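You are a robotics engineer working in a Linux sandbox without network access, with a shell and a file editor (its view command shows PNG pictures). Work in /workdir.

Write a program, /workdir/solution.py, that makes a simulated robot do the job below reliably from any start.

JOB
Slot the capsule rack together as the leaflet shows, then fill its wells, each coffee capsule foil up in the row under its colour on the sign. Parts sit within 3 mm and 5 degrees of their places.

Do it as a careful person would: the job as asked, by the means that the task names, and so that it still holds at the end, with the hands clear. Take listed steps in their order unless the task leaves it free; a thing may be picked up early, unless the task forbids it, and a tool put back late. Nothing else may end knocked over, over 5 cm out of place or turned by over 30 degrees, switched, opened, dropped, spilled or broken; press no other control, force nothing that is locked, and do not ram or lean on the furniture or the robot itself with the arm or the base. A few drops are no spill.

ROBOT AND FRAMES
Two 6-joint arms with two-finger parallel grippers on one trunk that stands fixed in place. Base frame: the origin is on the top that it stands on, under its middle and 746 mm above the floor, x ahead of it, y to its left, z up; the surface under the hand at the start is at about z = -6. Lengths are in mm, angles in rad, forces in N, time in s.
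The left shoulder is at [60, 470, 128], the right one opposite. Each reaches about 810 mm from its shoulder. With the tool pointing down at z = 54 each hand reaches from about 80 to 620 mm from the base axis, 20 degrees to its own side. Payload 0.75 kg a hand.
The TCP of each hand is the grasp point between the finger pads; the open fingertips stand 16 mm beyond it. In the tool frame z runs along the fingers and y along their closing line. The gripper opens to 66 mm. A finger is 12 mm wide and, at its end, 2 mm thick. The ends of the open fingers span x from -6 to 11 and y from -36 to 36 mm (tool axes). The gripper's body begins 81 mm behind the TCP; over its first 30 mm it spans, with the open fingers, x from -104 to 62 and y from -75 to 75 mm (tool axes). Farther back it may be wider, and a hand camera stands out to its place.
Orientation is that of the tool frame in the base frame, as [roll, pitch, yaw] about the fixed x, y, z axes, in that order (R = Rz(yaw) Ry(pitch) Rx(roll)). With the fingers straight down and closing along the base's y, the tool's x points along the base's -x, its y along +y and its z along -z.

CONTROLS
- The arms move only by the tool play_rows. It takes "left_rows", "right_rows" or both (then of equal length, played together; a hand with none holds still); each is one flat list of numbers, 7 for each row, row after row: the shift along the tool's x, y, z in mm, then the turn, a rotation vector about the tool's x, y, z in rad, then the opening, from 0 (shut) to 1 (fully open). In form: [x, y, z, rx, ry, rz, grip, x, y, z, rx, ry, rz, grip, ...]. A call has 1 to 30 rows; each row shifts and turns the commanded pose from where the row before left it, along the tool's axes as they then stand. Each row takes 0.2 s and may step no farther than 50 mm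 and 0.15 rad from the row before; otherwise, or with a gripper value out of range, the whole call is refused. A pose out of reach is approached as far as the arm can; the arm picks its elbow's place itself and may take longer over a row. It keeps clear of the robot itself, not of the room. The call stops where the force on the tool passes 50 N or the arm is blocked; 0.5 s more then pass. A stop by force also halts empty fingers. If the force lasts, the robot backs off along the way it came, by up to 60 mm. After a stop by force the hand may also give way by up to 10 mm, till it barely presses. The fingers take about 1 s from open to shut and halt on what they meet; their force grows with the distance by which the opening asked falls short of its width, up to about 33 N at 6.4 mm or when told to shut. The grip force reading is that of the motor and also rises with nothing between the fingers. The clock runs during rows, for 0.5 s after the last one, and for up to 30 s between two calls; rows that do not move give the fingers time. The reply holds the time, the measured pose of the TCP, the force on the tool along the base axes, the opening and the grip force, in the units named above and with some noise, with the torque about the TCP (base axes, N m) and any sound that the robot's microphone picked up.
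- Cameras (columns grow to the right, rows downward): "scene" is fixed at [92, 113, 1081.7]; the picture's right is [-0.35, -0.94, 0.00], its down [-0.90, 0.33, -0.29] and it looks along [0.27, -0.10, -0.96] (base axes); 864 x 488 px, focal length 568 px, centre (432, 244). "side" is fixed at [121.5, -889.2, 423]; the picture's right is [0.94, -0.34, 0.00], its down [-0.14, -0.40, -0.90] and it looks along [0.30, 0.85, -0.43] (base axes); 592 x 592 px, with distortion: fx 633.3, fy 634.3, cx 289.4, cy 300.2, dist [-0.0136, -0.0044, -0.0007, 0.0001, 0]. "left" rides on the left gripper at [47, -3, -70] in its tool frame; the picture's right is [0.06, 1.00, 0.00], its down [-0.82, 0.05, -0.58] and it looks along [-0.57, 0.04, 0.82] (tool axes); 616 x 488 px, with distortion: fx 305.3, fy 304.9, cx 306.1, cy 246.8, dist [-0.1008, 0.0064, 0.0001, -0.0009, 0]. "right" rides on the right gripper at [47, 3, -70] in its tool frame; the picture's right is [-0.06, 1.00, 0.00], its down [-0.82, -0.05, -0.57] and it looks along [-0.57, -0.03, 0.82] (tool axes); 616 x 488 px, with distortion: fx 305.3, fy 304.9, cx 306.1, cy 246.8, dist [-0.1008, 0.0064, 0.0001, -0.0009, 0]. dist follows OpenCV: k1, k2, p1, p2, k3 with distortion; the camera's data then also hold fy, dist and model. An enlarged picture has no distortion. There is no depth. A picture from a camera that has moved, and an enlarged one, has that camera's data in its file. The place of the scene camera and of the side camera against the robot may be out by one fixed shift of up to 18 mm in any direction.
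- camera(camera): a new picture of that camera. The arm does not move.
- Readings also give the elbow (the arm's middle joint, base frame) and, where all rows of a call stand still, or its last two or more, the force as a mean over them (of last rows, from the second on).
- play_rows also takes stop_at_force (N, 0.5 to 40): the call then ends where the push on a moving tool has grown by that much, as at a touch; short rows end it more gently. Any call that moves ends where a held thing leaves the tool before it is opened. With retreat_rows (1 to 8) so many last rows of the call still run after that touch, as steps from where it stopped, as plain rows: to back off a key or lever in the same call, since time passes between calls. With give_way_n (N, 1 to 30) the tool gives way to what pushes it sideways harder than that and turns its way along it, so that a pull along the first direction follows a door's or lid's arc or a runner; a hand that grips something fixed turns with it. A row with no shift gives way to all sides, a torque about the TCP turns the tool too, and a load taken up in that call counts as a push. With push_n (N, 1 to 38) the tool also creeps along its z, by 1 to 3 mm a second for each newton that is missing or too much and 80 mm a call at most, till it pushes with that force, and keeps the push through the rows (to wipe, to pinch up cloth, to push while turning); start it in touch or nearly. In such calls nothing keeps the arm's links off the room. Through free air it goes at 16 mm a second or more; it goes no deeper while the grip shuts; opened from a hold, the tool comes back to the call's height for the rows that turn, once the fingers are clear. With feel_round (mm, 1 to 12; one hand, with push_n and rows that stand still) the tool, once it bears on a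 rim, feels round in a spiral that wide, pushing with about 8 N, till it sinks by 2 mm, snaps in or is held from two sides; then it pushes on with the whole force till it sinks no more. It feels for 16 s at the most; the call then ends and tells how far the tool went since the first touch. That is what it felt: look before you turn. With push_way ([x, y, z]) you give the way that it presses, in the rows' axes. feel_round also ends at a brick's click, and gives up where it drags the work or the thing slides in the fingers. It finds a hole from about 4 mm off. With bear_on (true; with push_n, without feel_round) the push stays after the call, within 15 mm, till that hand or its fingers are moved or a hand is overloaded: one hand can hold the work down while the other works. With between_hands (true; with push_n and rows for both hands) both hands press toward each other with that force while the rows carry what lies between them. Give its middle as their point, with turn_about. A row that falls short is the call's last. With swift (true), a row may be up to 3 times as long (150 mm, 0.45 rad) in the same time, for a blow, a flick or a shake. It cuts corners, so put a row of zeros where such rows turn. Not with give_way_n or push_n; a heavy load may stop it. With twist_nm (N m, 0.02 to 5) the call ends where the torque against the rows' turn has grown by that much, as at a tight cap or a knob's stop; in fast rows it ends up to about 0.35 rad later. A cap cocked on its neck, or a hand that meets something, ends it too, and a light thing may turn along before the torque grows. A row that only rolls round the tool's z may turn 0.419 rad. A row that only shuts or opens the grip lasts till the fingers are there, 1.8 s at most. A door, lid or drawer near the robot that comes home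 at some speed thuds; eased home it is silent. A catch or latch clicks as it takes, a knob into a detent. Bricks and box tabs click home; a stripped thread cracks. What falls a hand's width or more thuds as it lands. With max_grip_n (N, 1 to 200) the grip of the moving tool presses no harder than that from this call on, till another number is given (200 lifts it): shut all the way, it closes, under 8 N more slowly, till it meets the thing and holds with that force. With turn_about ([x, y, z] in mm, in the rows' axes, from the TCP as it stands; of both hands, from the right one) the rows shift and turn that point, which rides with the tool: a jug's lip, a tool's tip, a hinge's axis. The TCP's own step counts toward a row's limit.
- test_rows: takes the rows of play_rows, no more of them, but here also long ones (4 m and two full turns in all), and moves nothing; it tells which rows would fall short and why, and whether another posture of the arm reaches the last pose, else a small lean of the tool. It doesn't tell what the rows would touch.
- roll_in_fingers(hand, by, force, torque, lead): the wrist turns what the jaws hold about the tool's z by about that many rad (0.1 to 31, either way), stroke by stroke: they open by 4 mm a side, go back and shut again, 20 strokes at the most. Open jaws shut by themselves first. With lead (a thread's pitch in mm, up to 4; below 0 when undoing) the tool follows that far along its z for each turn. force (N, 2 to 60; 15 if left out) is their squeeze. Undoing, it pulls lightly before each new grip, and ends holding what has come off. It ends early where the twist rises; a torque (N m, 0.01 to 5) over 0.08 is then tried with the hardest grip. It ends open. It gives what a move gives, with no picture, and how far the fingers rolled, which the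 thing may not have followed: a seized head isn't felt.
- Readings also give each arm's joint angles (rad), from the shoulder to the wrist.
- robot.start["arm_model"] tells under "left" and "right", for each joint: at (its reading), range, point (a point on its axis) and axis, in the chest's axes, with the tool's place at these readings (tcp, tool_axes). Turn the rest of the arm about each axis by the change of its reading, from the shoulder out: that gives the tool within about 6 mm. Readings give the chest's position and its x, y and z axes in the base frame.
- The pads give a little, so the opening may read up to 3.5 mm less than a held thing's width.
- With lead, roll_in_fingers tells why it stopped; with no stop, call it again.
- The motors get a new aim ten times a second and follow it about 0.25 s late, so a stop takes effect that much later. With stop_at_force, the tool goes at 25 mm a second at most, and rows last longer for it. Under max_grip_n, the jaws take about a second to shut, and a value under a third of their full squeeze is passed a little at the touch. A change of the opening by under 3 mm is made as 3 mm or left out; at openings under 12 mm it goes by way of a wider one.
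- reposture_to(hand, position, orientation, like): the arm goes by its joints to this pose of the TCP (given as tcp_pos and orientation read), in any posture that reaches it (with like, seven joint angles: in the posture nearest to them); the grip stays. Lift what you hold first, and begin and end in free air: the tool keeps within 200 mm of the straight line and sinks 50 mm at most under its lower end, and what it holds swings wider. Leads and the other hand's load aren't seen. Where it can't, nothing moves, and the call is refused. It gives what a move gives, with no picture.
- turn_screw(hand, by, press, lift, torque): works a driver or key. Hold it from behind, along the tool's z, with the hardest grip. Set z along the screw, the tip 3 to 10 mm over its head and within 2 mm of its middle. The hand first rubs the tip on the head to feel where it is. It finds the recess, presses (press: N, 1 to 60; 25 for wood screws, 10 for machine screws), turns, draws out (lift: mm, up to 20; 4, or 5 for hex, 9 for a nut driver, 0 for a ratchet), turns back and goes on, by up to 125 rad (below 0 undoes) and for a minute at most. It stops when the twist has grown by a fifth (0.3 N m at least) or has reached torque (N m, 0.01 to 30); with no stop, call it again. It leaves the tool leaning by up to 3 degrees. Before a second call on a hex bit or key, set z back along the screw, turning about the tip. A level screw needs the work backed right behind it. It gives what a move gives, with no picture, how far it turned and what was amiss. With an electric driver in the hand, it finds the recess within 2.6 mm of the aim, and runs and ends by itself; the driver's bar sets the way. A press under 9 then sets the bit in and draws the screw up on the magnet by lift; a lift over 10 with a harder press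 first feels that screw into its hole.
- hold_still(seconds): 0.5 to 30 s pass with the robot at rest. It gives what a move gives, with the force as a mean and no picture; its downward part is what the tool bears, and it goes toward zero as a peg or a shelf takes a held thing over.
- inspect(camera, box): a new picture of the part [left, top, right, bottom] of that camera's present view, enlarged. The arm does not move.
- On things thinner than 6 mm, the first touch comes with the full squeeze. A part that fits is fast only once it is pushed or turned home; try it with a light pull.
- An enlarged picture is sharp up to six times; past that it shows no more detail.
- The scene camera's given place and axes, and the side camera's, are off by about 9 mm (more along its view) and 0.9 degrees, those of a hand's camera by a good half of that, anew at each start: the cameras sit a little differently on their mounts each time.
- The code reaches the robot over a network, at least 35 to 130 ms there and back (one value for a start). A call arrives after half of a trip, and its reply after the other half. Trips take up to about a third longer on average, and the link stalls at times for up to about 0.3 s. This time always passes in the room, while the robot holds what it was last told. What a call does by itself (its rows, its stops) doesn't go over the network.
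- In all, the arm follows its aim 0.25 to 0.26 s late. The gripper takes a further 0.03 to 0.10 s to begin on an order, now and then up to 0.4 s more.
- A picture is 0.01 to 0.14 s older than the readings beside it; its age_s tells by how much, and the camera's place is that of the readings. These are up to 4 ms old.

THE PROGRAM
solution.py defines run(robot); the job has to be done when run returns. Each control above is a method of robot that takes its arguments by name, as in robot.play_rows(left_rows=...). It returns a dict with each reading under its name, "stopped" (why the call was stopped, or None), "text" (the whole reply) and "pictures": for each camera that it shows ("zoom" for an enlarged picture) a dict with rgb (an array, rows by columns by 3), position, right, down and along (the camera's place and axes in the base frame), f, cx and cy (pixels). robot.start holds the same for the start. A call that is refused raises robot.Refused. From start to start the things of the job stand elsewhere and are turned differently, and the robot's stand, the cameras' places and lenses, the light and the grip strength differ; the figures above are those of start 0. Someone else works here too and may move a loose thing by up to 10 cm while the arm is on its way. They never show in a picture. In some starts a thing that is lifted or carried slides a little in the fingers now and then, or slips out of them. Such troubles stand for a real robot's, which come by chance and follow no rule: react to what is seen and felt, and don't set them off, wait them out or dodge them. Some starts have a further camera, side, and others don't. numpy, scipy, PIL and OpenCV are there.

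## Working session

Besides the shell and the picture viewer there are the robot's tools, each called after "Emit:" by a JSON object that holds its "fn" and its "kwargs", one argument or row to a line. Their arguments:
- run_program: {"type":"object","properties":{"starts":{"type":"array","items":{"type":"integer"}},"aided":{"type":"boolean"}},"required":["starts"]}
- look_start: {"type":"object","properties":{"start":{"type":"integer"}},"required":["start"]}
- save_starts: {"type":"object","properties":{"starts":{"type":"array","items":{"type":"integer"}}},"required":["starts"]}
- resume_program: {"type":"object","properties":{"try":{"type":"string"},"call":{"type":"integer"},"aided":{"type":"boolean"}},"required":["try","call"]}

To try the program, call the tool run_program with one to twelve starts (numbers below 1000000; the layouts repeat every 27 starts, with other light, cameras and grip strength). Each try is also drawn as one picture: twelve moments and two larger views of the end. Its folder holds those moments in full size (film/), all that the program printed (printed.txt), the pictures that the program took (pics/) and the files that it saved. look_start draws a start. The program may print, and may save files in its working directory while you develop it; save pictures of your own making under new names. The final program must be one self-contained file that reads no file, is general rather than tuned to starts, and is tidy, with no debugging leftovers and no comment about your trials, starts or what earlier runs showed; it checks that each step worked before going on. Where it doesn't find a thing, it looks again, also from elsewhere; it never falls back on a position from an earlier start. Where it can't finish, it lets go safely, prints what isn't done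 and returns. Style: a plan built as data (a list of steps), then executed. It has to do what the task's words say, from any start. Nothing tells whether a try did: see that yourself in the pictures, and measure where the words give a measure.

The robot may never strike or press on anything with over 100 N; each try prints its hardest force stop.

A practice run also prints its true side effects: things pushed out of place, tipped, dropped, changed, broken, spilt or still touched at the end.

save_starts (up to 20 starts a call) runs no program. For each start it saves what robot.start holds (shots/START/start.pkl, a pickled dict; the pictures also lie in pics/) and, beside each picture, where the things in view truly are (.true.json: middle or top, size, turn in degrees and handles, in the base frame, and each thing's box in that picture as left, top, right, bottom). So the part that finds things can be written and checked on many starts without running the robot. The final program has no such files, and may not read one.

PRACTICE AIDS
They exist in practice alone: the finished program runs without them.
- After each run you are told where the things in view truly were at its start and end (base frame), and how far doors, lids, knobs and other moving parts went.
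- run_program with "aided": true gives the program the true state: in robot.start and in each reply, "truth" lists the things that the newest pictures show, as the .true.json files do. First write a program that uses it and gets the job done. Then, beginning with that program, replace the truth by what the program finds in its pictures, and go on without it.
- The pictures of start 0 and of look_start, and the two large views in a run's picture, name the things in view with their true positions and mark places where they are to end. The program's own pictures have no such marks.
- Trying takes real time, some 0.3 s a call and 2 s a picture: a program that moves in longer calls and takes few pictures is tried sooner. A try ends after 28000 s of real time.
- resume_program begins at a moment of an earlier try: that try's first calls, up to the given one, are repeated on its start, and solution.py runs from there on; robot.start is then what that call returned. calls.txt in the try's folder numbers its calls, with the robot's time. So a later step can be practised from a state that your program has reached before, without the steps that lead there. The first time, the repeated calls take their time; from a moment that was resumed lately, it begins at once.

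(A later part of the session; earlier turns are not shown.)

Emit:
{"fn": "run_program", "kwargs": {
  "starts": [4,6,11,13,16,19]
}}

```text
start 4: the program ran to its end; ended at 1213 s after 1081 calls; force stops 0; side effects: rack pod teal0 is still touched; rack shelf1 is still touched; rack pod teal2 does not stay where it was left; picture: runs/015_start4/film.png
truly, at the start (base frame, mm): slate foot middle [369.0, 62.0, 10.0], turned -86.0 degrees; stepped side middle [519.0, 383.0, 91.0], turned -86.0 degrees; stepped side middle [473.0, 380.0, 91.0], turned -86.0 degrees; cross rail middle [388.0, 374.0, 26.0], turned -86.0 degrees; flavour sign middle [430.0, 377.0, 42.0], turned -86.0 degrees; capsule shelf middle [314.0, 369.0, 11.0], turned -85.0 degrees; coffee capsule middle [414.0, -130.0, 15.0], turned -86.0 degrees; coffee capsule middle [424.0, -278.0, 15.0], turned 8.0 degrees; coffee capsule middle [419.0, -204.0, 15.0], turned -39.0 degrees; capsule shelf middle [149.0, 259.0, 3.0], turned 95.0 degrees; coffee capsule middle [487.0, -200.0, 15.0], turned 149.0 degrees; coffee capsule middle [549.0, -74.0, 15.0], turned 165.0 degrees; coffee capsule middle [482.0, -126.0, 15.0], turned 102.0 degrees; capsule shelf middle [350.0, -245.0, 11.0], turned -87.0 degrees; coffee capsule middle [497.0, -347.0, 15.0], turned -117.0 degrees; coffee capsule middle [429.0, -352.0, 15.0], turned 55.0 degrees
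truly, at the end (base frame, mm): slate foot middle [361.0, 50.0, 10.0], turned -90.0 degrees; stepped side middle [361.0, -52.0, 87.0], turned 0.0 degrees; stepped side middle [360.0, 138.0, 87.0], turned 0.0 degrees; cross rail middle [362.0, 45.0, 75.0], turned 90.0 degrees; flavour sign middle [465.0, 38.0, 167.0], turned -90.0 degrees; capsule shelf middle [429.0, 40.0, 122.0], turned 90.0 degrees; coffee capsule middle [429.0, 100.0, 133.0], turned -133.0 degrees; coffee capsule middle [376.0, 42.0, 109.0], turned -70.0 degrees; coffee capsule middle [363.0, -29.0, 124.0], turned 16.0 degrees; capsule shelf middle [376.0, 42.0, 98.0], turned -90.0 degrees; coffee capsule middle [376.0, 102.0, 109.0], turned 16.0 degrees; coffee capsule middle [429.0, 40.0, 133.0], turned 133.0 degrees; coffee capsule middle [430.0, -20.0, 133.0], turned 27.0 degrees; capsule shelf middle [273.0, 47.0, 50.0], turned 90.0 degrees; coffee capsule middle [497.0, -348.0, 15.0], turned -117.0 degrees; coffee capsule middle [429.0, -352.0, 15.0], turned 55.0 degrees
capsule 2 of the top shelf: the orange capsule 2 isn't where it was
capsule 1 of the second shelf: the purple capsule 3 hasn't stayed in its seat
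capsule 1 of the second shelf: the purple capsule 3 hasn't stayed in its seat
capsule 3 of the second shelf: the teal capsule 3 hasn't stayed in its seat
capsule 3 of the second shelf: the teal capsule 3 hasn't stayed in its seat
capsule 3 of the second shelf: no way was found to bring the teal capsule 3 to its place
capsule 3 of the second shelf: the right arm was stopped: stopped (right hand): the held thing left the tool; the commanded pose is now the measured one
capsule 3 of the second shelf: the right arm did not get where it was sent
the right arm did not get where it was sent
Not done: capsule 3 of the second shelf, capsule 1 of the third shelf, capsule 2 of the third shelf, capsule 3 of the third shelf, capsule 1 of the bottom shelf, capsule 2 of the bottom shelf, capsule 3 of the bottom shelf, last look

start 6: the program ran to its end; ended at 676 s after 533 calls; force stops 0; side effects: rack rail on the floor; picture: runs/015_start6/film.png
truly, at the start (base frame, mm): slate foot middle [357.0, 81.0, 8.0], turned -90.0 degrees; stepped side middle [530.0, 390.0, 89.0], turned -90.0 degrees; stepped side middle [484.0, 390.0, 89.0], turned -90.0 degrees; cross rail middle [398.0, 390.0, 24.0], turned -90.0 degrees; flavour sign middle [440.0, 390.0, 40.0], turned -90.0 degrees; capsule shelf middle [290.0, 365.0, 9.0], turned 83.0 degrees; coffee capsule middle [388.0, -115.0, 13.0], turned -90.0 degrees; coffee capsule middle [387.0, -263.0, 13.0], turned 4.0 degrees; coffee capsule middle [388.0, -189.0, 13.0], turned -43.0 degrees; capsule shelf middle [193.0, 378.0, 9.0], turned 89.0 degrees; coffee capsule middle [456.0, -189.0, 13.0], turned 145.0 degrees; coffee capsule middle [527.0, -91.0, 13.0], turned 135.0 degrees; coffee capsule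 middle [456.0, -115.0, 13.0], turned 98.0 degrees; capsule shelf middle [316.0, -224.0, 9.0], turned -91.0 degrees; coffee capsule middle [455.0, -337.0, 13.0], turned -121.0 degrees; coffee capsule middle [387.0, -337.0, 13.0], turned 51.0 degrees
truly, at the end (base frame, mm): slate foot middle [358.0, 80.0, 8.0], turned -90.0 degrees; stepped side middle [358.0, -14.0, 85.0], turned 0.0 degrees; stepped side middle [358.0, 175.0, 85.0], turned 0.0 degrees; cross rail middle [250.0, 633.0, -744.0], turned 96.0 degrees; flavour sign middle [440.0, 390.0, 40.0], turned -90.0 degrees; capsule shelf middle [290.0, 365.0, 9.0], turned 83.0 degrees; coffee capsule middle [388.0, -115.0, 13.0], turned -90.0 degrees; coffee capsule middle [388.0, -263.0, 13.0], turned 4.0 degrees; coffee capsule middle [388.0, -189.0, 13.0], turned -43.0 degrees; capsule shelf middle [193.0, 378.0, 8.0], turned 89.0 degrees; coffee capsule middle [456.0, -189.0, 13.0], turned 145.0 degrees; coffee capsule middle [527.0, -91.0, 13.0], turned 135.0 degrees; coffee capsule middle [456.0, -115.0, 13.0], turned 98.0 degrees; capsule shelf middle [316.0, -224.0, 9.0], turned -91.0 degrees; coffee capsule middle [455.0, -337.0, 13.0], turned -121.0 degrees; coffee capsule middle [387.0, -337.0, 13.0], turned 51.0 degrees
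rail: the rail doesn't go in
rail: the rail has left the fingers
rail: no way was found to bring the rail to its place
rail: the rail isn't where it was
rail: the fingers missed the rail
Not done: rail, sign, top shelf, second shelf, third shelf, bottom shelf, reading the sign, capsule 1 of the top shelf, capsule 2 of the top shelf, capsule 3 of the top shelf, capsule 1 of the second shelf, capsule 2 of the second shelf, capsule 3 of the second shelf, capsule 1 of the third shelf, capsule 2 of the third shelf, capsule 3 of the third shelf, capsule 1 of the bottom shelf, capsule 2 of the bottom shelf, capsule 3 of the bottom shelf, last look

start 11: the program ran to its end; ended at 1070 s after 963 calls; force stops 1, the hardest at 51 N; side effects: rack pod orange0 is still touched; picture: runs/015_start11/film.png
truly, at the start (base frame, mm): slate foot middle [338.0, 69.0, 13.0], turned -178.0 degrees; stepped side middle [523.0, 356.0, 94.0], turned -84.0 degrees; stepped side middle [477.0, 351.0, 94.0], turned -84.0 degrees; cross rail middle [391.0, 342.0, 29.0], turned -84.0 degrees; flavour sign middle [433.0, 347.0, 45.0], turned -84.0 degrees; capsule shelf middle [318.0, 334.0, 14.0], turned -82.0 degrees; coffee capsule middle [440.0, -161.0, 18.0], turned -84.0 degrees; coffee capsule middle [570.0, -61.0, 18.0], turned 32.0 degrees; coffee capsule middle [448.0, -234.0, 18.0], turned -37.0 degrees; capsule shelf middle [68.0, 297.0, 6.0], turned -18.0 degrees; coffee capsule middle [516.0, -227.0, 18.0], turned 151.0 degrees; coffee capsule middle [575.0, -146.0, 18.0], turned -68.0 degrees; coffee capsule middle [507.0, -153.0, 18.0], turned 104.0 degrees; capsule shelf middle [380.0, -278.0, 14.0], turned -85.0 degrees; coffee capsule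 middle [532.0, -374.0, 18.0], turned -115.0 degrees; coffee capsule middle [590.0, -288.0, 18.0], turned 94.0 degrees
truly, at the end (base frame, mm): slate foot middle [339.0, 69.0, 13.0], turned -178.0 degrees; stepped side middle [244.0, 66.0, 90.0], turned -88.0 degrees; stepped side middle [433.0, 73.0, 90.0], turned -88.0 degrees; cross rail middle [338.0, 68.0, 77.0], turned -178.0 degrees; flavour sign middle [342.0, -35.0, 169.0], turned -178.0 degrees; capsule shelf middle [339.0, 53.0, 100.0], turned 2.0 degrees; coffee capsule middle [401.0, 4.0, 135.0], turned 55.0 degrees; coffee capsule middle [343.0, 37.0, 149.0], turned 25.0 degrees; coffee capsule middle [281.0, 0.0, 135.0], turned -125.0 degrees; capsule shelf middle [337.0, 105.0, 76.0], turned -178.0 degrees; coffee capsule middle [399.0, 55.0, 111.0], turned 112.0 degrees; coffee capsule middle [575.0, -146.0, 18.0], turned -68.0 degrees; coffee capsule middle [508.0, -153.0, 18.0], turned 104.0 degrees; capsule shelf middle [336.0, 157.0, 52.0], turned -178.0 degrees; coffee capsule middle [532.0, -374.0, 18.0], turned -115.0 degrees; coffee capsule middle [342.0, -5.0, 140.0], turned 93.0 degrees
capsule 3 of the top shelf: the teal capsule 2 hasn't stayed in its seat
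capsule 2 of the second shelf: the orange capsule 2 hasn't stayed in its seat
capsule 2 of the top shelf: the left arm was stopped: stopped (left hand): the force on the tool passed its limit at 51 N (the readings are from after the stop); the commanded pose is now the measured one
capsule 2 of the top shelf: the left arm did not get where it was sent
capsule 2 of the top shelf: the left arm did not get where it was sent
capsule 2 of the top shelf: the left arm did not get where it was sent
capsule 2 of the top shelf: the left arm did not get where it was sent
the left arm did not get where it was sent
Not done: capsule 2 of the top shelf, capsule 1 of the second shelf, capsule 2 of the second shelf, capsule 3 of the second shelf, capsule 1 of the third shelf, capsule 2 of the third shelf, capsule 3 of the third shelf, capsule 1 of the bottom shelf, capsule 2 of the bottom shelf, capsule 3 of the bottom shelf, last look

start 13: the program ran to its end; ended at 1149 s after 873 calls; force stops 0; side effects: none; picture: runs/015_start13/film.png
truly, at the start (base frame, mm): slate foot middle [424.0, 11.0, 14.0], turned -80.0 degrees; stepped side middle [541.0, 290.0, 95.0], turned -91.0 degrees; stepped side middle [495.0, 291.0, 95.0], turned -91.0 degrees; cross rail middle [409.0, 292.0, 30.0], turned -91.0 degrees; flavour sign middle [451.0, 291.0, 46.0], turned -91.0 degrees; capsule shelf middle [335.0, 293.0, 15.0], turned -89.0 degrees; coffee capsule middle [396.0, -213.0, 19.0], turned -91.0 degrees; coffee capsule middle [394.0, -361.0, 19.0], turned 3.0 degrees; coffee capsule middle [395.0, -287.0, 19.0], turned -44.0 degrees; capsule shelf middle [152.0, 208.0, 11.0], turned -67.0 degrees; coffee capsule middle [463.0, -288.0, 19.0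], turned 144.0 degrees; coffee capsule middle [532.0, -215.0, 19.0], turned -75.0 degrees; coffee capsule middle [464.0, -214.0, 19.0], turned 97.0 degrees; capsule shelf middle [322.0, -322.0, 15.0], turned -92.0 degrees; coffee capsule middle [442.0, -466.0, 19.0], turned 12.0 degrees; coffee capsule middle [354.0, -490.0, 15.0], turned 131.0 degrees
truly, at the end (base frame, mm): slate foot middle [425.0, 11.0, 14.0], turned -80.0 degrees; stepped side middle [442.0, -83.0, 91.0], turned 10.0 degrees; stepped side middle [409.0, 104.0, 91.0], turned 10.0 degrees; cross rail middle [427.0, 11.0, 77.0], turned -80.0 degrees; flavour sign middle [528.0, 30.0, 170.0], turned -80.0 degrees; capsule shelf middle [493.0, 23.0, 125.0], turned 100.0 degrees; coffee capsule middle [483.0, 83.0, 136.0], turned -142.0 degrees; coffee capsule middle [442.0, 13.0, 112.0], turned 101.0 degrees; coffee capsule middle [452.0, -46.0, 112.0], turned 40.0 degrees; capsule shelf middle [442.0, 13.0, 101.0], turned 100.0 degrees; coffee capsule middle [431.0, 73.0, 112.0], turned 89.0 degrees; coffee capsule middle [494.0, 24.0, 136.0], turned -6.0 degrees; coffee capsule middle [504.0, -36.0, 136.0], turned 30.0 degrees; capsule shelf middle [391.0, 5.0, 77.0], turned 100.0 degrees; coffee capsule middle [442.0, -466.0, 19.0], turned 12.0 degrees; coffee capsule middle [354.0, -490.0, 15.0], turned 130.0 degrees
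capsule 3 of the third shelf: the teal capsule 3 hasn't stayed in its seat
rail: no way was found to bring the rail to its place
rail: no way was found to bring the rail to its place
rail: no way was found to bring the rail to its place
rail: no way was found to bring the rail to its place
rail: no way was found to bring the rail to its place
Not done: rail, capsule 3 of the third shelf, capsule 1 of the bottom shelf, capsule 2 of the bottom shelf, capsule 3 of the bottom shelf, last look

start 16: the program ran to its end; ended at 837 s after 679 calls; force stops 1, the hardest at 52 N; side effects: rack pod purple1 is still touched; picture: runs/015_start16/film.png
truly, at the start (base frame, mm): slate foot middle [342.0, 106.0, 6.0], turned 3.0 degrees; stepped side middle [497.0, 367.0, 87.0], turned -91.0 degrees; stepped side middle [451.0, 367.0, 87.0], turned -91.0 degrees; cross rail middle [365.0, 369.0, 22.0], turned -91.0 degrees; flavour sign middle [407.0, 368.0, 38.0], turned -91.0 degrees; capsule shelf middle [291.0, 370.0, 7.0], turned -89.0 degrees; coffee capsule middle [349.0, -136.0, 11.0], turned -91.0 degrees; coffee capsule middle [347.0, -284.0, 11.0], turned 3.0 degrees; coffee capsule middle [190.0, -66.0, 11.0], turned 148.0 degrees; capsule shelf middle [129.0, 316.0, 6.0], turned -179.0 degrees; coffee capsule middle [416.0, -211.0, 11.0], turned 144.0 degrees; coffee capsule middle [485.0, -138.0, 11.0], turned -75.0 degrees; coffee capsule middle [417.0, -137.0, 11.0], turned 97.0 degrees; capsule shelf middle [276.0, -245.0, 7.0], turned -92.0 degrees; coffee capsule middle [414.0, -359.0, 11.0], turned -122.0 degrees; coffee capsule middle [346.0, -358.0, 11.0], turned 50.0 degrees
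truly, at the end (base frame, mm): slate foot middle [342.0, 106.0, 6.0], turned 3.0 degrees; stepped side middle [437.0, 112.0, 83.0], turned 93.0 degrees; stepped side middle [248.0, 102.0, 83.0], turned 93.0 degrees; cross rail middle [342.0, 107.0, 69.0], turned 3.0 degrees; flavour sign middle [337.0, 211.0, 162.0], turned 3.0 degrees; capsule shelf middle [339.0, 175.0, 117.0], turned -177.0 degrees; coffee capsule middle [280.0, 173.0, 128.0], turned 15.0 degrees; coffee capsule middle [347.0, -284.0, 11.0], turned 3.0 degrees; coffee capsule middle [400.0, 178.0, 128.0], turned -43.0 degrees; capsule shelf middle [342.0, 123.0, 93.0], turned -177.0 degrees; coffee capsule middle [177.0, 651.0, 321.0], turned 25.0 degrees; coffee capsule middle [339.0, 176.0, 128.0], turned 34.0 degrees; coffee capsule middle [418.0, -137.0, 11.0], turned 97.0 degrees; capsule shelf middle [345.0, 71.0, 69.0], turned -177.0 degrees; coffee capsule middle [414.0, -359.0, 11.0], turned -122.0 degrees; coffee capsule middle [346.0, -358.0, 11.0], turned 50.0 degrees
capsule 1 of the second shelf: the purple capsule 3 hasn't stayed in its seat
capsule 1 of the top shelf: the left arm was stopped: stopped (left hand): the force on the tool passed its limit at 52 N (the readings are from after the stop); the commanded pose is now the measured one
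capsule 1 of the top shelf: the left arm did not get where it was sent
capsule 1 of the top shelf: the left arm did not get where it was sent
capsule 1 of the top shelf: no way was found to bring the purple capsule 3 to its place
capsule 1 of the top shelf: no way was found to bring the purple capsule 3 to its place
there is no place to put the purple capsule 3 down
Not done: capsule 1 of the top shelf, capsule 1 of the second shelf, capsule 2 of the second shelf, capsule 3 of the second shelf, capsule 1 of the third shelf, capsule 2 of the third shelf, capsule 3 of the third shelf, capsule 1 of the bottom shelf, capsule 2 of the bottom shelf, capsule 3 of the bottom shelf, last look

start 19: the program ran to its end; ended at 714 s after 560 calls; force stops 0; side effects: none; picture: runs/015_start19/film.png
truly, at the start (base frame, mm): slate foot middle [446.0, 77.0, 10.0], turned -176.0 degrees; stepped side middle [517.0, 349.0, 91.0], turned -84.0 degrees; stepped side middle [472.0, 344.0, 91.0], turned -84.0 degrees; cross rail middle [386.0, 335.0, 26.0], turned -84.0 degrees; flavour sign middle [428.0, 339.0, 42.0], turned -84.0 degrees; capsule shelf middle [312.0, 327.0, 11.0], turned -82.0 degrees; coffee capsule middle [434.0, -168.0, 15.0], turned -84.0 degrees; coffee capsule middle [450.0, -315.0, 15.0], turned 10.0 degrees; coffee capsule middle [291.0, -126.0, 15.0], turned -44.0 degrees; capsule shelf middle [174.0, 215.0, 9.0], turned 116.0 degrees; coffee capsule middle [281.0, -205.0, 15.0], turned -178.0 degrees; coffee capsule middle [569.0, -153.0, 15.0], turned -68.0 degrees; coffee capsule middle [501.0, -161.0, 15.0], turned 104.0 degrees; capsule shelf middle [374.0, -285.0, 11.0], turned -85.0 degrees; coffee capsule middle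 [525.0, -381.0, 15.0], turned -115.0 degrees; coffee capsule middle [458.0, -389.0, 15.0], turned 57.0 degrees
truly, at the end (base frame, mm): slate foot middle [447.0, 76.0, 10.0], turned -176.0 degrees; stepped side middle [352.0, 69.0, 87.0], turned -86.0 degrees; stepped side middle [542.0, 83.0, 87.0], turned -86.0 degrees; cross rail middle [447.0, 74.0, 73.0], turned -176.0 degrees; flavour sign middle [455.0, -28.0, 166.0], turned -176.0 degrees; capsule shelf middle [452.0, 8.0, 121.0], turned 4.0 degrees; coffee capsule middle [434.0, -168.0, 15.0], turned -84.0 degrees; coffee capsule middle [450.0, -315.0, 15.0], turned 10.0 degrees; coffee capsule middle [291.0, -126.0, 15.0], turned -44.0 degrees; capsule shelf middle [448.0, 60.0, 97.0], turned 4.0 degrees; coffee capsule middle [281.0, -205.0, 15.0], turned -178.0 degrees; coffee capsule middle [569.0, -153.0, 15.0], turned -68.0 degrees; coffee capsule middle [501.0, -161.0, 15.0], turned 104.0 degrees; capsule shelf middle [444.0, 112.0, 73.0], turned -176.0 degrees; coffee capsule middle [525.0, -381.0, 15.0], turned -115.0 degrees; coffee capsule middle [458.0, -389.0, 15.0], turned 57.0 degrees
reading the sign: the sign couldn't be read
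reading the sign: the sign couldn't be read
reading the sign: the sign couldn't be read
reading the sign: the sign couldn't be read
reading the sign: the sign couldn't be read
Not done: reading the sign, capsule 1 of the top shelf, capsule 2 of the top shelf, capsule 3 of the top shelf, capsule 1 of the second shelf, capsule 2 of the second shelf, capsule 3 of the second shelf, capsule 1 of the third shelf, capsule 2 of the third shelf, capsule 3 of the third shelf, capsule 1 of the bottom shelf, capsule 2 of the bottom shelf, capsule 3 of the bottom shelf, last look
```

```bash
cd /workdir && wc -l p/*.py && ls runs | tail -20
```

```text
   134 p/a_geometry.py
   177 p/b_shapes.py
   129 p/c_belief.py
   258 p/d_vision.py
   218 p/e_arm.py
   262 p/f_world.py
   352 p/g_planner.py
   394 p/h_skills.py
    53 p/i_plan.py
    56 p/z_dbg.py
  2033 total
008_start3
009_start3
010_start3
011_start0
011_start1
011_start12
011_start2
011_start20
011_start3
011_start5
011_start9
012_start2
013_start2
014_start2
015_start11
015_start13
015_start16
015_start19
015_start4
015_start6
```

```bash
cd /workdir && cat p/a_geometry.py p/b_shapes.py p/c_belief.py
```

```text
"""Slots the capsule rack together and fills its wells.

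Edge models of the parts are fitted to the pictures. One Kalman filter holds the poses of all
parts together with the errors of the cameras and of the joint readings, so that a part in the
hand can be steered against its seat. Lengths are in mm, angles in rad, poses are 4 x 4 matrices.
"""
import collections
import functools
import itertools

import cv2
import numpy as np
from scipy.linalg import block_diag
from scipy.spatial import cKDTree
from scipy.spatial.transform import Rotation

# ---------------------------------------------------------------------------------- geometry

X, Y, Z = 0, 1, 2
I4 = np.eye(4)
norm = np.linalg.norm


def turn(axis, angle):
    """Rotation about a coordinate axis; an array of angles gives an array of poses."""
    T = np.tile(I4, np.shape(angle) + (1, 1))
    i, j = (axis + 1) % 3, (axis + 2) % 3
    T[..., i, i] = T[..., j, j] = np.cos(angle)
    T[..., j, i] = np.sin(angle)
    T[..., i, j] = -T[..., j, i]
    return T


def shift(x=0.0, y=0.0, z=0.0):
    p = np.stack(np.broadcast_arrays(x, y, z), -1)
    T = np.tile(I4, p.shape[:-1] + (1, 1))
    T[..., :3, 3] = p
    return T


def inv(T):
    return np.linalg.inv(T)


def apply(T, points):
    moved = np.asarray(points, float) @ np.swapaxes(T[..., :3, :3], -1, -2)
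    return moved + (T[..., None, :3, 3] if np.ndim(points) > 1 else T[..., :3, 3])


def exp6(v):
    """Pose from a shift and a rotation vector."""
    v = np.asarray(v, float)
    T = shift(v[..., 0], v[..., 1], v[..., 2])
    T[..., :3, :3] = Rotation.from_rotvec(v[..., 3:]).as_matrix()
    return T


def log6(T):
    return np.concatenate([T[..., :3, 3], Rotation.from_matrix(T[..., :3, :3]).as_rotvec()], -1)


def adjoint(T):
    """Maps a small motion given in the frame T to the frame that T is given in."""
    R, (x, y, z) = T[:3, :3], T[:3, 3]
    A = np.zeros((6, 6))
    A[:3, :3] = A[3:, 3:] = R
    A[:3, 3:] = np.array([[0, -z, y], [z, 0, -x], [-y, x, 0]]) @ R
    return A


def spread(shifts, turns):
    """Covariance of a pose from its standard deviations."""
    return np.diag(np.r_[np.ones(3) * shifts, np.ones(3) * turns] ** 2)


def unit(v):
    return v / (norm(v, axis=-1, keepdims=True) + 1e-12)


def length_of(T):
    """How far a pose is from the origin."""
    return norm(T[..., :3, 3], axis=-1)


# -------------------------------------------------------------------------------- kinematics

SHOULDER = {"left": shift(60, 470, 128), "right": shift(60, -470, 128)}
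HAND_CAMERA = {"left": exp6([48.24, -2.71, -70.75, -0.49, -0.4615, 1.4595]),
               "right": exp6([46.98, 3.28, -69.61, -0.4691, -0.4983, 1.5748])}
LINK, ELBOW_SET, HAND = 300.0, 60.0, 199.8
# The joint ranges that are used: short of the stops, of a straight elbow and of a straight wrist.
Q_LOW = np.array([-2.2, -1.7, 0.38, -2.2, 0.22, -2.98])
Q_HIGH = np.array([2.2, 1.19, 3.0, 2.2, 2.1, 2.98])
DOWN = turn(Y, np.pi)


def link_frames(hand, q):
    """The frames after each of the six joints, and last that of the tool."""
    steps = (I4, I4, shift(ELBOW_SET, 0, LINK), shift(z=LINK), I4, I4)
    T, frames = SHOULDER[hand], []
    for j, axis in enumerate((Z, Y, Y, Z, Y, Z)):
        T = T @ steps[j] @ turn(axis, q[..., j])
        frames.append(T)
    return frames + [T @ shift(z=HAND)]


def forward(hand, q):
    return link_frames(hand, q)[-1]


def jacobian(hand, q):
    """Motion of the tool, in its own frame, for each joint."""
    *frames, tool = link_frames(hand, q)
    local = inv(tool) @ np.array(frames)
    axes = local[range(6), :3, (Z, Y, Y, Z, Y, Z)]
    return np.vstack([np.cross(local[:, :3, 3], axes).T, axes.T])


def inverse(hand, T):
    """Joint angles for tool poses; a pose out of reach gives a straight elbow."""
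    w = T[..., :3, 3] - HAND * T[..., :3, 2] - SHOULDER[hand][:3, 3]
    upper, lean = np.hypot(ELBOW_SET, LINK), np.arctan2(ELBOW_SET, LINK)
    bend = np.arccos(np.clip(((w * w).sum(-1) - upper ** 2 - LINK ** 2) / (2 * upper * LINK), -1, 1))
    base = np.arctan2(w[..., 1], w[..., 0])
    shoulder = (np.arctan2(np.hypot(w[..., 0], w[..., 1]), w[..., 2]) - lean
                - np.arctan2(LINK * np.sin(bend), upper + LINK * np.cos(bend)))
    M = turn(Y, -shoulder - bend - lean) @ turn(Z, -base) @ T
    return np.stack([base, shoulder, bend + lean, np.arctan2(M[..., 1, 2], M[..., 0, 2]),
                     np.arccos(np.clip(M[..., 2, 2], -1, 1)), np.arctan2(M[..., 2, 1], -M[..., 2, 0])], -1)


def leeway(q):
    """How far the joints are inside their ranges; below zero the posture is not used."""
    return np.minimum(q - Q_LOW, Q_HIGH - q).min(-1)
# ------------------------------------------------------------------------------------ shapes

class Shape:
    """A solid made of boxes (low corner, high corner), and the edges that show in pictures."""

    def __init__(self, boxes, edges=()):
        self.boxes = np.sort(np.array(boxes, float), axis=1)
        self.edges = np.array(edges, float).reshape(-1, 2, 3)
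        self.bounds = np.array([self.boxes[:, 0].min(0), self.boxes[:, 1].max(0)])
        self.corners = np.array(list(itertools.product(*self.bounds.T)))

    def edges_from(self, eye):
        return self.edges

    @functools.cache
    def points(self, step):
        grids = [[np.linspace(a, b, 2 + int((b - a) / step)) for a, b in box.T] for box in self.boxes]
        return np.array([p for grid in grids for p in itertools.product(*grid)])

    def excess(self, points):
        return np.maximum(self.boxes[:, 0] - points[:, None], points[:, None] - self.boxes[:, 1])

    def distance(self, points):
        """Signed distance of points from the solid."""
        out = self.excess(points)
        return (norm(np.maximum(out, 0), axis=2) + np.minimum(out.max(2), 0)).min(1)

    def crossing(self, eye, rays, grow):
        return slab_crossing(self.boxes, eye, rays, grow)

    def hides(self, eye, points, grow):
        """Which points the solid, grown by so much, hides from the eye."""
        rays = points - eye + 1e-9
        enter, leave = slab_crossing(self.bounds[None], eye, rays, grow)
        hidden = (enter < leave)[:, 0]
        if hidden.any():
            enter, leave = self.crossing(eye, rays[hidden], grow)
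            hidden[hidden] = (enter < leave).any(1)
        return hidden


class CapsuleShape(Shape):
    """A cone with a rim; its boxes stand for the cylinders inside them."""
    BASE, NECK, RIM = 16.3, 19.0, 21.5
    ATTITUDES = np.array([turn(Z, 2 * np.pi * k / n) @ turn(X, tilt) for tilt, n in
                          ((0, 1), (0.4, 8), (0.85, 12), (1.35, 16), (1.8, 16), (2.7, 8), (np.pi, 1)) for k in range(n)])

    def __init__(self):
        tiers = (self.RIM - 0.2, 11, 12), (self.BASE + 1.1, 0, 11), (self.BASE - 0.3, -12, 0)
        super().__init__([[(-r, -r, a), (r, r, b)] for r, a, b in tiers], circle(0, 12, self.RIM, 32))
        self.corners = np.array(circle(0, 12, self.RIM, 12) + circle(0, -12, self.BASE, 12))[:, 0]

    def points(self, step):
        return self.corners

    def excess(self, points):
        radial = np.hypot(points[:, :1], points[:, 1:2]) - self.boxes[:, 1, 0]
        return np.stack([radial, super().excess(points)[..., Z]], -1)

    def crossing(self, eye, rays, grow):
        enter, leave = super().crossing(eye, rays, grow)
        a = (rays[:, :2] ** 2).sum(1, keepdims=True)
        middle = -rays[:, :2] @ eye[:2, None] / a
        half = np.sqrt(np.maximum(middle ** 2 - (eye[:2] @ eye[:2] - (self.boxes[:, 1, 0] + grow) ** 2) / a, 0))
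        return np.maximum(enter, middle - half), np.minimum(leave, middle + half)

    def edges_from(self, eye):
        """The rim, and the outline of the cone as the eye sees it."""
        radius = self.BASE + (self.NECK - self.BASE) * (eye[Z] + 12) / 23
        graze = np.clip(radius / (np.hypot(eye[X], eye[Y]) + 1e-9), -1, 1)
        towards, half = np.arctan2(eye[Y], eye[X]), np.arccos(graze)
        edges = list(self.edges)
        if abs(graze) < 0.95:
            edges += list(apply(turn(Z, towards + np.array([-half, half])), [[self.BASE, 0, -11.8], [self.NECK, 0, 11]]))
        if abs(graze) < 0.95 or eye[Z] < -12:
            angles = np.linspace(-np.pi, np.pi, 25) if eye[Z] < -12 else np.linspace(-half, half, 13)
            edges += itertools.pairwise(apply(turn(Z, towards + angles), [self.BASE, 0, -11.8]))
        return np.array(edges)


def slab_crossing(boxes, eye, rays, grow):
    """Where rays enter and leave boxes, as shares of their lengths."""
    enter, leave = 0.0, 1.0
    for k in (X, Y, Z):
        a = (boxes[:, 0, k] - grow - eye[k]) / rays[:, k, None]
        b = (boxes[:, 1, k] + grow - eye[k]) / rays[:, k, None]
        enter, leave = np.maximum(enter, np.minimum(a, b)), np.minimum(leave, np.maximum(a, b))
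    return enter, leave


def loop(points):
    return list(zip(points, np.roll(points, -1, axis=0)))


def rectangle(x0, x1, y0, y1, z):
    return loop(np.array([[x0, y0, z], [x1, y0, z], [x1, y1, z], [x0, y1, z]], float))


def circle(x, z, radius, n):
    corner = radius * (1 + np.pi ** 2 / (3 * n * n))
    return loop(apply(turn(Z, np.arange(n) * 2 * np.pi / n), [corner, 0, z]) + [x, 0, 0])


def board(cuts, heights, straight, half, boxes=(), edges=()):
    """An upright board: one long edge is straight, the other has these heights between the cuts."""
    spans = list(zip(cuts, cuts[1:], heights))
    outline = [(cuts[0], straight)] + [(x, z) for a, b, z in spans for x in (a, b)] + [(cuts[-1], straight)]
    near, far = (np.array([[x, y, z] for x, z in outline], float) for y in (-half, half))
    return Shape([[(a, -half, straight), (b, half, z)] for a, b, z in spans] + list(boxes),
                 loop(near) + loop(far) + list(zip(near, far)) + list(edges))


def foot_shape():
    rim, end, a, b = 124.5, 114.4, SPAN - 6.5, SPAN + 6.5
    boxes = [[(-rim, -rim, -7), (rim, rim, -3)], [(-a, -rim, -7), (a, rim, 6.5)]]
    edges = rectangle(-rim, rim, -rim, rim, 6.5)
    for s in (-1, 1):
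        boxes += [[(s * b, -rim, -7), (s * rim, rim, 6.5)], [(-rim, s * end, -7), (rim, s * rim, 6.5)]]
        edges += rectangle(s * a, s * b, -end, end, 7) + rectangle(s * a, s * b, -end, end, -2.8)
    return Shape(boxes, edges + rectangle(-rim, rim, -rim, rim, -6.7))


# Each part has its origin in its middle. The rack's front, with the lettering, is the foot's -y.
SPAN = 95.0
PINS, TREADS = (-88, -36, 16, 68), (-47, -23, 1, 25)
RAIL_SLOT, SIGN_SLOT = 1.0, 104.0
WELLS, WELL_DEPTH = (-60, 0, 60), 9.0
NOTCHED = (-112.8, -SPAN - 6.6, -SPAN + 6.6, SPAN - 6.6, SPAN + 6.6, 112.8)
PATCHES = np.array([[(x - 24.2, -3, -5), (x + 24.2, -3, -5), (x + 24.2, -3, 9.5), (x - 24.2, -3, 9.5)]
                    for x in WELLS])

FOOT = foot_shape()
SIDE = board((-113.8, -62, -10, RAIL_SLOT - 3.6, RAIL_SLOT + 3.6, 42, 94, SIGN_SLOT - 3.6, SIGN_SLOT + 3.6, 113.8),
             (-47, -23, 1, -15, 1, 25, 80, 56, 80), -79.7, 5.8,
             boxes=[[(x - 3, -3, z), (x + 3, 3, z + 12)] for x, z in zip(PINS, TREADS)])
RAIL = board(NOTCHED, (-14.8, 0, -14.8, 0, -14.8), 14.8, 2.8)
SIGN = board(NOTCHED, (-30.8, -23, -30.8, -23, -30.8), 30.8, 2.8, edges=[e for p in PATCHES for e in loop(p)])
SHELF = board((-112.7, 112.7), (7.7,), -7.7, 24.7,
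              edges=[e for x in WELLS for e in circle(x, 8, 18.75, 24)]
              + [e for x in (-SPAN, SPAN) for e in circle(x, 8, 3.7, 10)])
CAPSULE = CapsuleShape()
HOLDER = Shape([[(-60, -85, 0), (60, 88, 19.7)]], rectangle(-60, 60, -85, 88, 19.7))
MAT_THICKNESS = 8.0
MAT = Shape([[(-185, -460, -MAT_THICKNESS), (185, 460, 0)]], rectangle(-184.6, 184.6, -459.4, 459.4, 0))
# The table under the mat, and the room to keep out of behind it, where the leaflet leans back.
TABLE = Shape([[(-900, -1200, -100), (900, 1200, -MAT_THICKNESS)]])
BACKDROP = Shape([[(200 + 0.3 * z, -900, z), (900, 100, z + 40)] for z in range(0, 320, 40)])
# The upright parts as they stand in their holder.
RACKED = {"rail": (RAIL, shift(0, -66, 23)), "sign": (SIGN, shift(0, -24, 39)),
          "side 1": (SIDE, shift(0, 20, 88)), "side 2": (SIDE, shift(0, 66, 88))}
KIT = Shape([apply(T, box) for shape, T in RACKED.values() for box in shape.boxes] + list(HOLDER.boxes),
            np.vstack([apply(T, shape.edges) for shape, T in RACKED.values()]))

# A finger by sections: z, its two ends and its outer ridge in x, and its two faces counted from the opening.
FINGER = np.array([[17, -3, 8, 8, 0, 2], [0, -9, 14, 10, 1, 10], [-20, -17, 21, 12, 3, 20],
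                   [-45, -26, 30, 19, 5, 27], [-72, -22, 26, 26, 5, 27]], float)
HAND_BODY = Shape([[(-20, -75, -96), (22, 75, -70)], [(46, -10, -94), (64, 10, -74)],
                   [(-40, -30, -135), (40, 30, -85)], [(-116, -24, -137), (-40, 24, -93)]])
UPPER_ARM = Shape([[(-35, -40, 0), (35, 40, LINK)], [(0, -45, LINK - 45), (100, 45, LINK + 40)]])
FOREARM = Shape([[(-26, -26, 0), (26, 26, LINK - 90)], [(-36, -42, LINK - 90), (36, 42, LINK + 30)]])
WRIST = Shape([[(-34, -34, 0), (34, 34, 70)]])
STAND = Shape([[(-5, s * 405, -10), (125, s * 535, 175)] for s in (-1, 1)]
              + [[(-150, s * 370, -10), (160, s * 570, 22)] for s in (-1, 1)]
              + [[(-52, -52, -10), (52, 52, 60)], [(-25, -25, 0), (25, 25, 1000)]])


@functools.cache
def fingers(width):
    """The fingers at an opening: as a solid, and as points on their faces."""
    levels = (17, 13, 9, 5, 0, -5, -10, -15, -21, -28, -36, -45, -58, -72)
    boxes, points = [], []
    for s in (-1, 1):
        for lower, z in zip(levels[:1] + levels, levels):
            x0, x1, ridge, inner, outer = (np.interp(-z, -FINGER[:, 0], column) for column in FINGER[:, 1:].T)
            boxes.append([(x0, s * (width / 2 + inner - 1), z), (ridge, s * (width / 2 + outer), lower)])
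            points += [(x, s * (width / 2 + y), z) for x in np.linspace(x0, x1, 4) for y in (inner, outer)]
    return Shape(boxes), np.array(points)
# ------------------------------------------------------------------------------------ belief

class Node:
    """A frame whose pose T on its parent (None: the robot's base) is estimated."""

    def __init__(self, name, parent, T, shape=None):
        self.name, self.parent, self.T, self.shape = name, parent, T, shape
        self.block = None
        self.colour, self.seat, self.guides = None, None, []

    def pose(self):
        return self.T if self.parent is None else self.parent.pose() @ self.T

    def lineage(self):
        """The node and all that bear it."""
        return [self] + (self.parent.lineage() if self.parent else [])

    def sensitivity(self):
        return np.eye(6)

    def correct(self, step):
        self.T = self.T @ exp6(step)

    def way_back(self):
        """A function that gives the step back to the present estimate."""
        return lambda T=self.T: log6(inv(self.T) @ T)


class Joints(Node):
    """The tool's pose as the joints give it; what is estimated is the offset of each reading."""

    def __init__(self, hand, base):
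        super().__init__(hand, base, I4)
        self.reading, self.offset = np.zeros(6), np.zeros(6)

    def read(self, reading):
        self.reading = reading
        self.T = forward(self.name, reading + self.offset)

    def sensitivity(self):
        return jacobian(self.name, self.reading + self.offset)

    def correct(self, step):
        self.offset = self.offset + step
        self.read(self.reading)

    def way_back(self):
        return lambda offset=self.offset: offset - self.offset


class Belief:
    """An extended Kalman filter over a tree of frames."""
    NOISE = spread(0.1, 0.001)

    def __init__(self):
        self.nodes, self.P = [], np.zeros((0, 0))
        self.pending = None

    def add(self, node, covariance):
        """Enters a node, or forgets all that was known of it."""
        if node.block is None:
            node.block = slice(len(self.P), len(self.P) + 6)
            self.nodes.append(node)
            self.P = block_diag(self.P, covariance)
        self.P[node.block] = self.P[:, node.block] = 0
        self.loosen(node, covariance)
        return node

    def loosen(self, node, covariance):
        self.P[node.block, node.block] += covariance

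    def fade(self, node, kept, covariance):
        """Lets a small error drift toward a new one of this covariance."""
        node.T = exp6(kept * log6(node.T))
        if self.pending is not None:
            self.pending[node.block] *= kept
        self.P[node.block] *= kept
        self.P[:, node.block] *= kept
        self.loosen(node, (1 - kept ** 2) * covariance)

    def chain(self, node):
        T, J = I4, np.zeros((6, len(self.P)))
        while node is not None:
            J[:, node.block] = adjoint(inv(T)) @ node.sensitivity()
            T, node = node.T @ T, node.parent
        return T, J

    def relative(self, frame, node):
        """The pose of a node in another's frame, and its derivative by the state."""
        (A, Ja), (B, Jb) = self.chain(frame), self.chain(node)
        T = inv(A) @ B
        return T, Jb - adjoint(inv(T)) @ Ja

    def expect(self, frame, node):
        T, J = self.relative(frame, node)
        return T, J @ self.P @ J.T + self.NOISE

    def attach(self, node, parent):
        """From now on the node moves with this parent."""
        node.T, J = self.relative(parent, node)
        node.parent = parent
        self.P[node.block] = J @ self.P
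        self.P[:, node.block] = self.P @ J.T

    def update(self, frame, node, T, information, pull=np.zeros(6)):
        """Takes in a measurement, given by the curvature and the slope of its likelihood at T."""
        expected, J = self.relative(frame, node)
        cross = self.P @ J.T
        gain = cross @ np.linalg.inv(np.eye(6) + information @ (J @ cross + self.NOISE))
        self.P -= gain @ information @ cross.T
        self.P = (self.P + self.P.T) / 2
        if self.pending is None:
            self.correct(gain @ (information @ log6(inv(expected) @ T) + pull))
        else:
            self.pending += gain @ (information @ (log6(inv(expected) @ T) - J @ self.pending) + pull)

    def correct(self, step):
        self.pending = None
        for node in self.nodes:
            node.correct(step[node.block])

    def bookmark(self):
        """A function that goes back to the present belief. The corrections then pend, so that
        the filter stays linearised about the better estimate that it has come to meanwhile."""
        P, ways = self.P.copy(), [node.way_back() for node in self.nodes]

        def rewind():
            self.P, self.pending = P, np.concatenate([way() for way in ways])
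        return rewind
```

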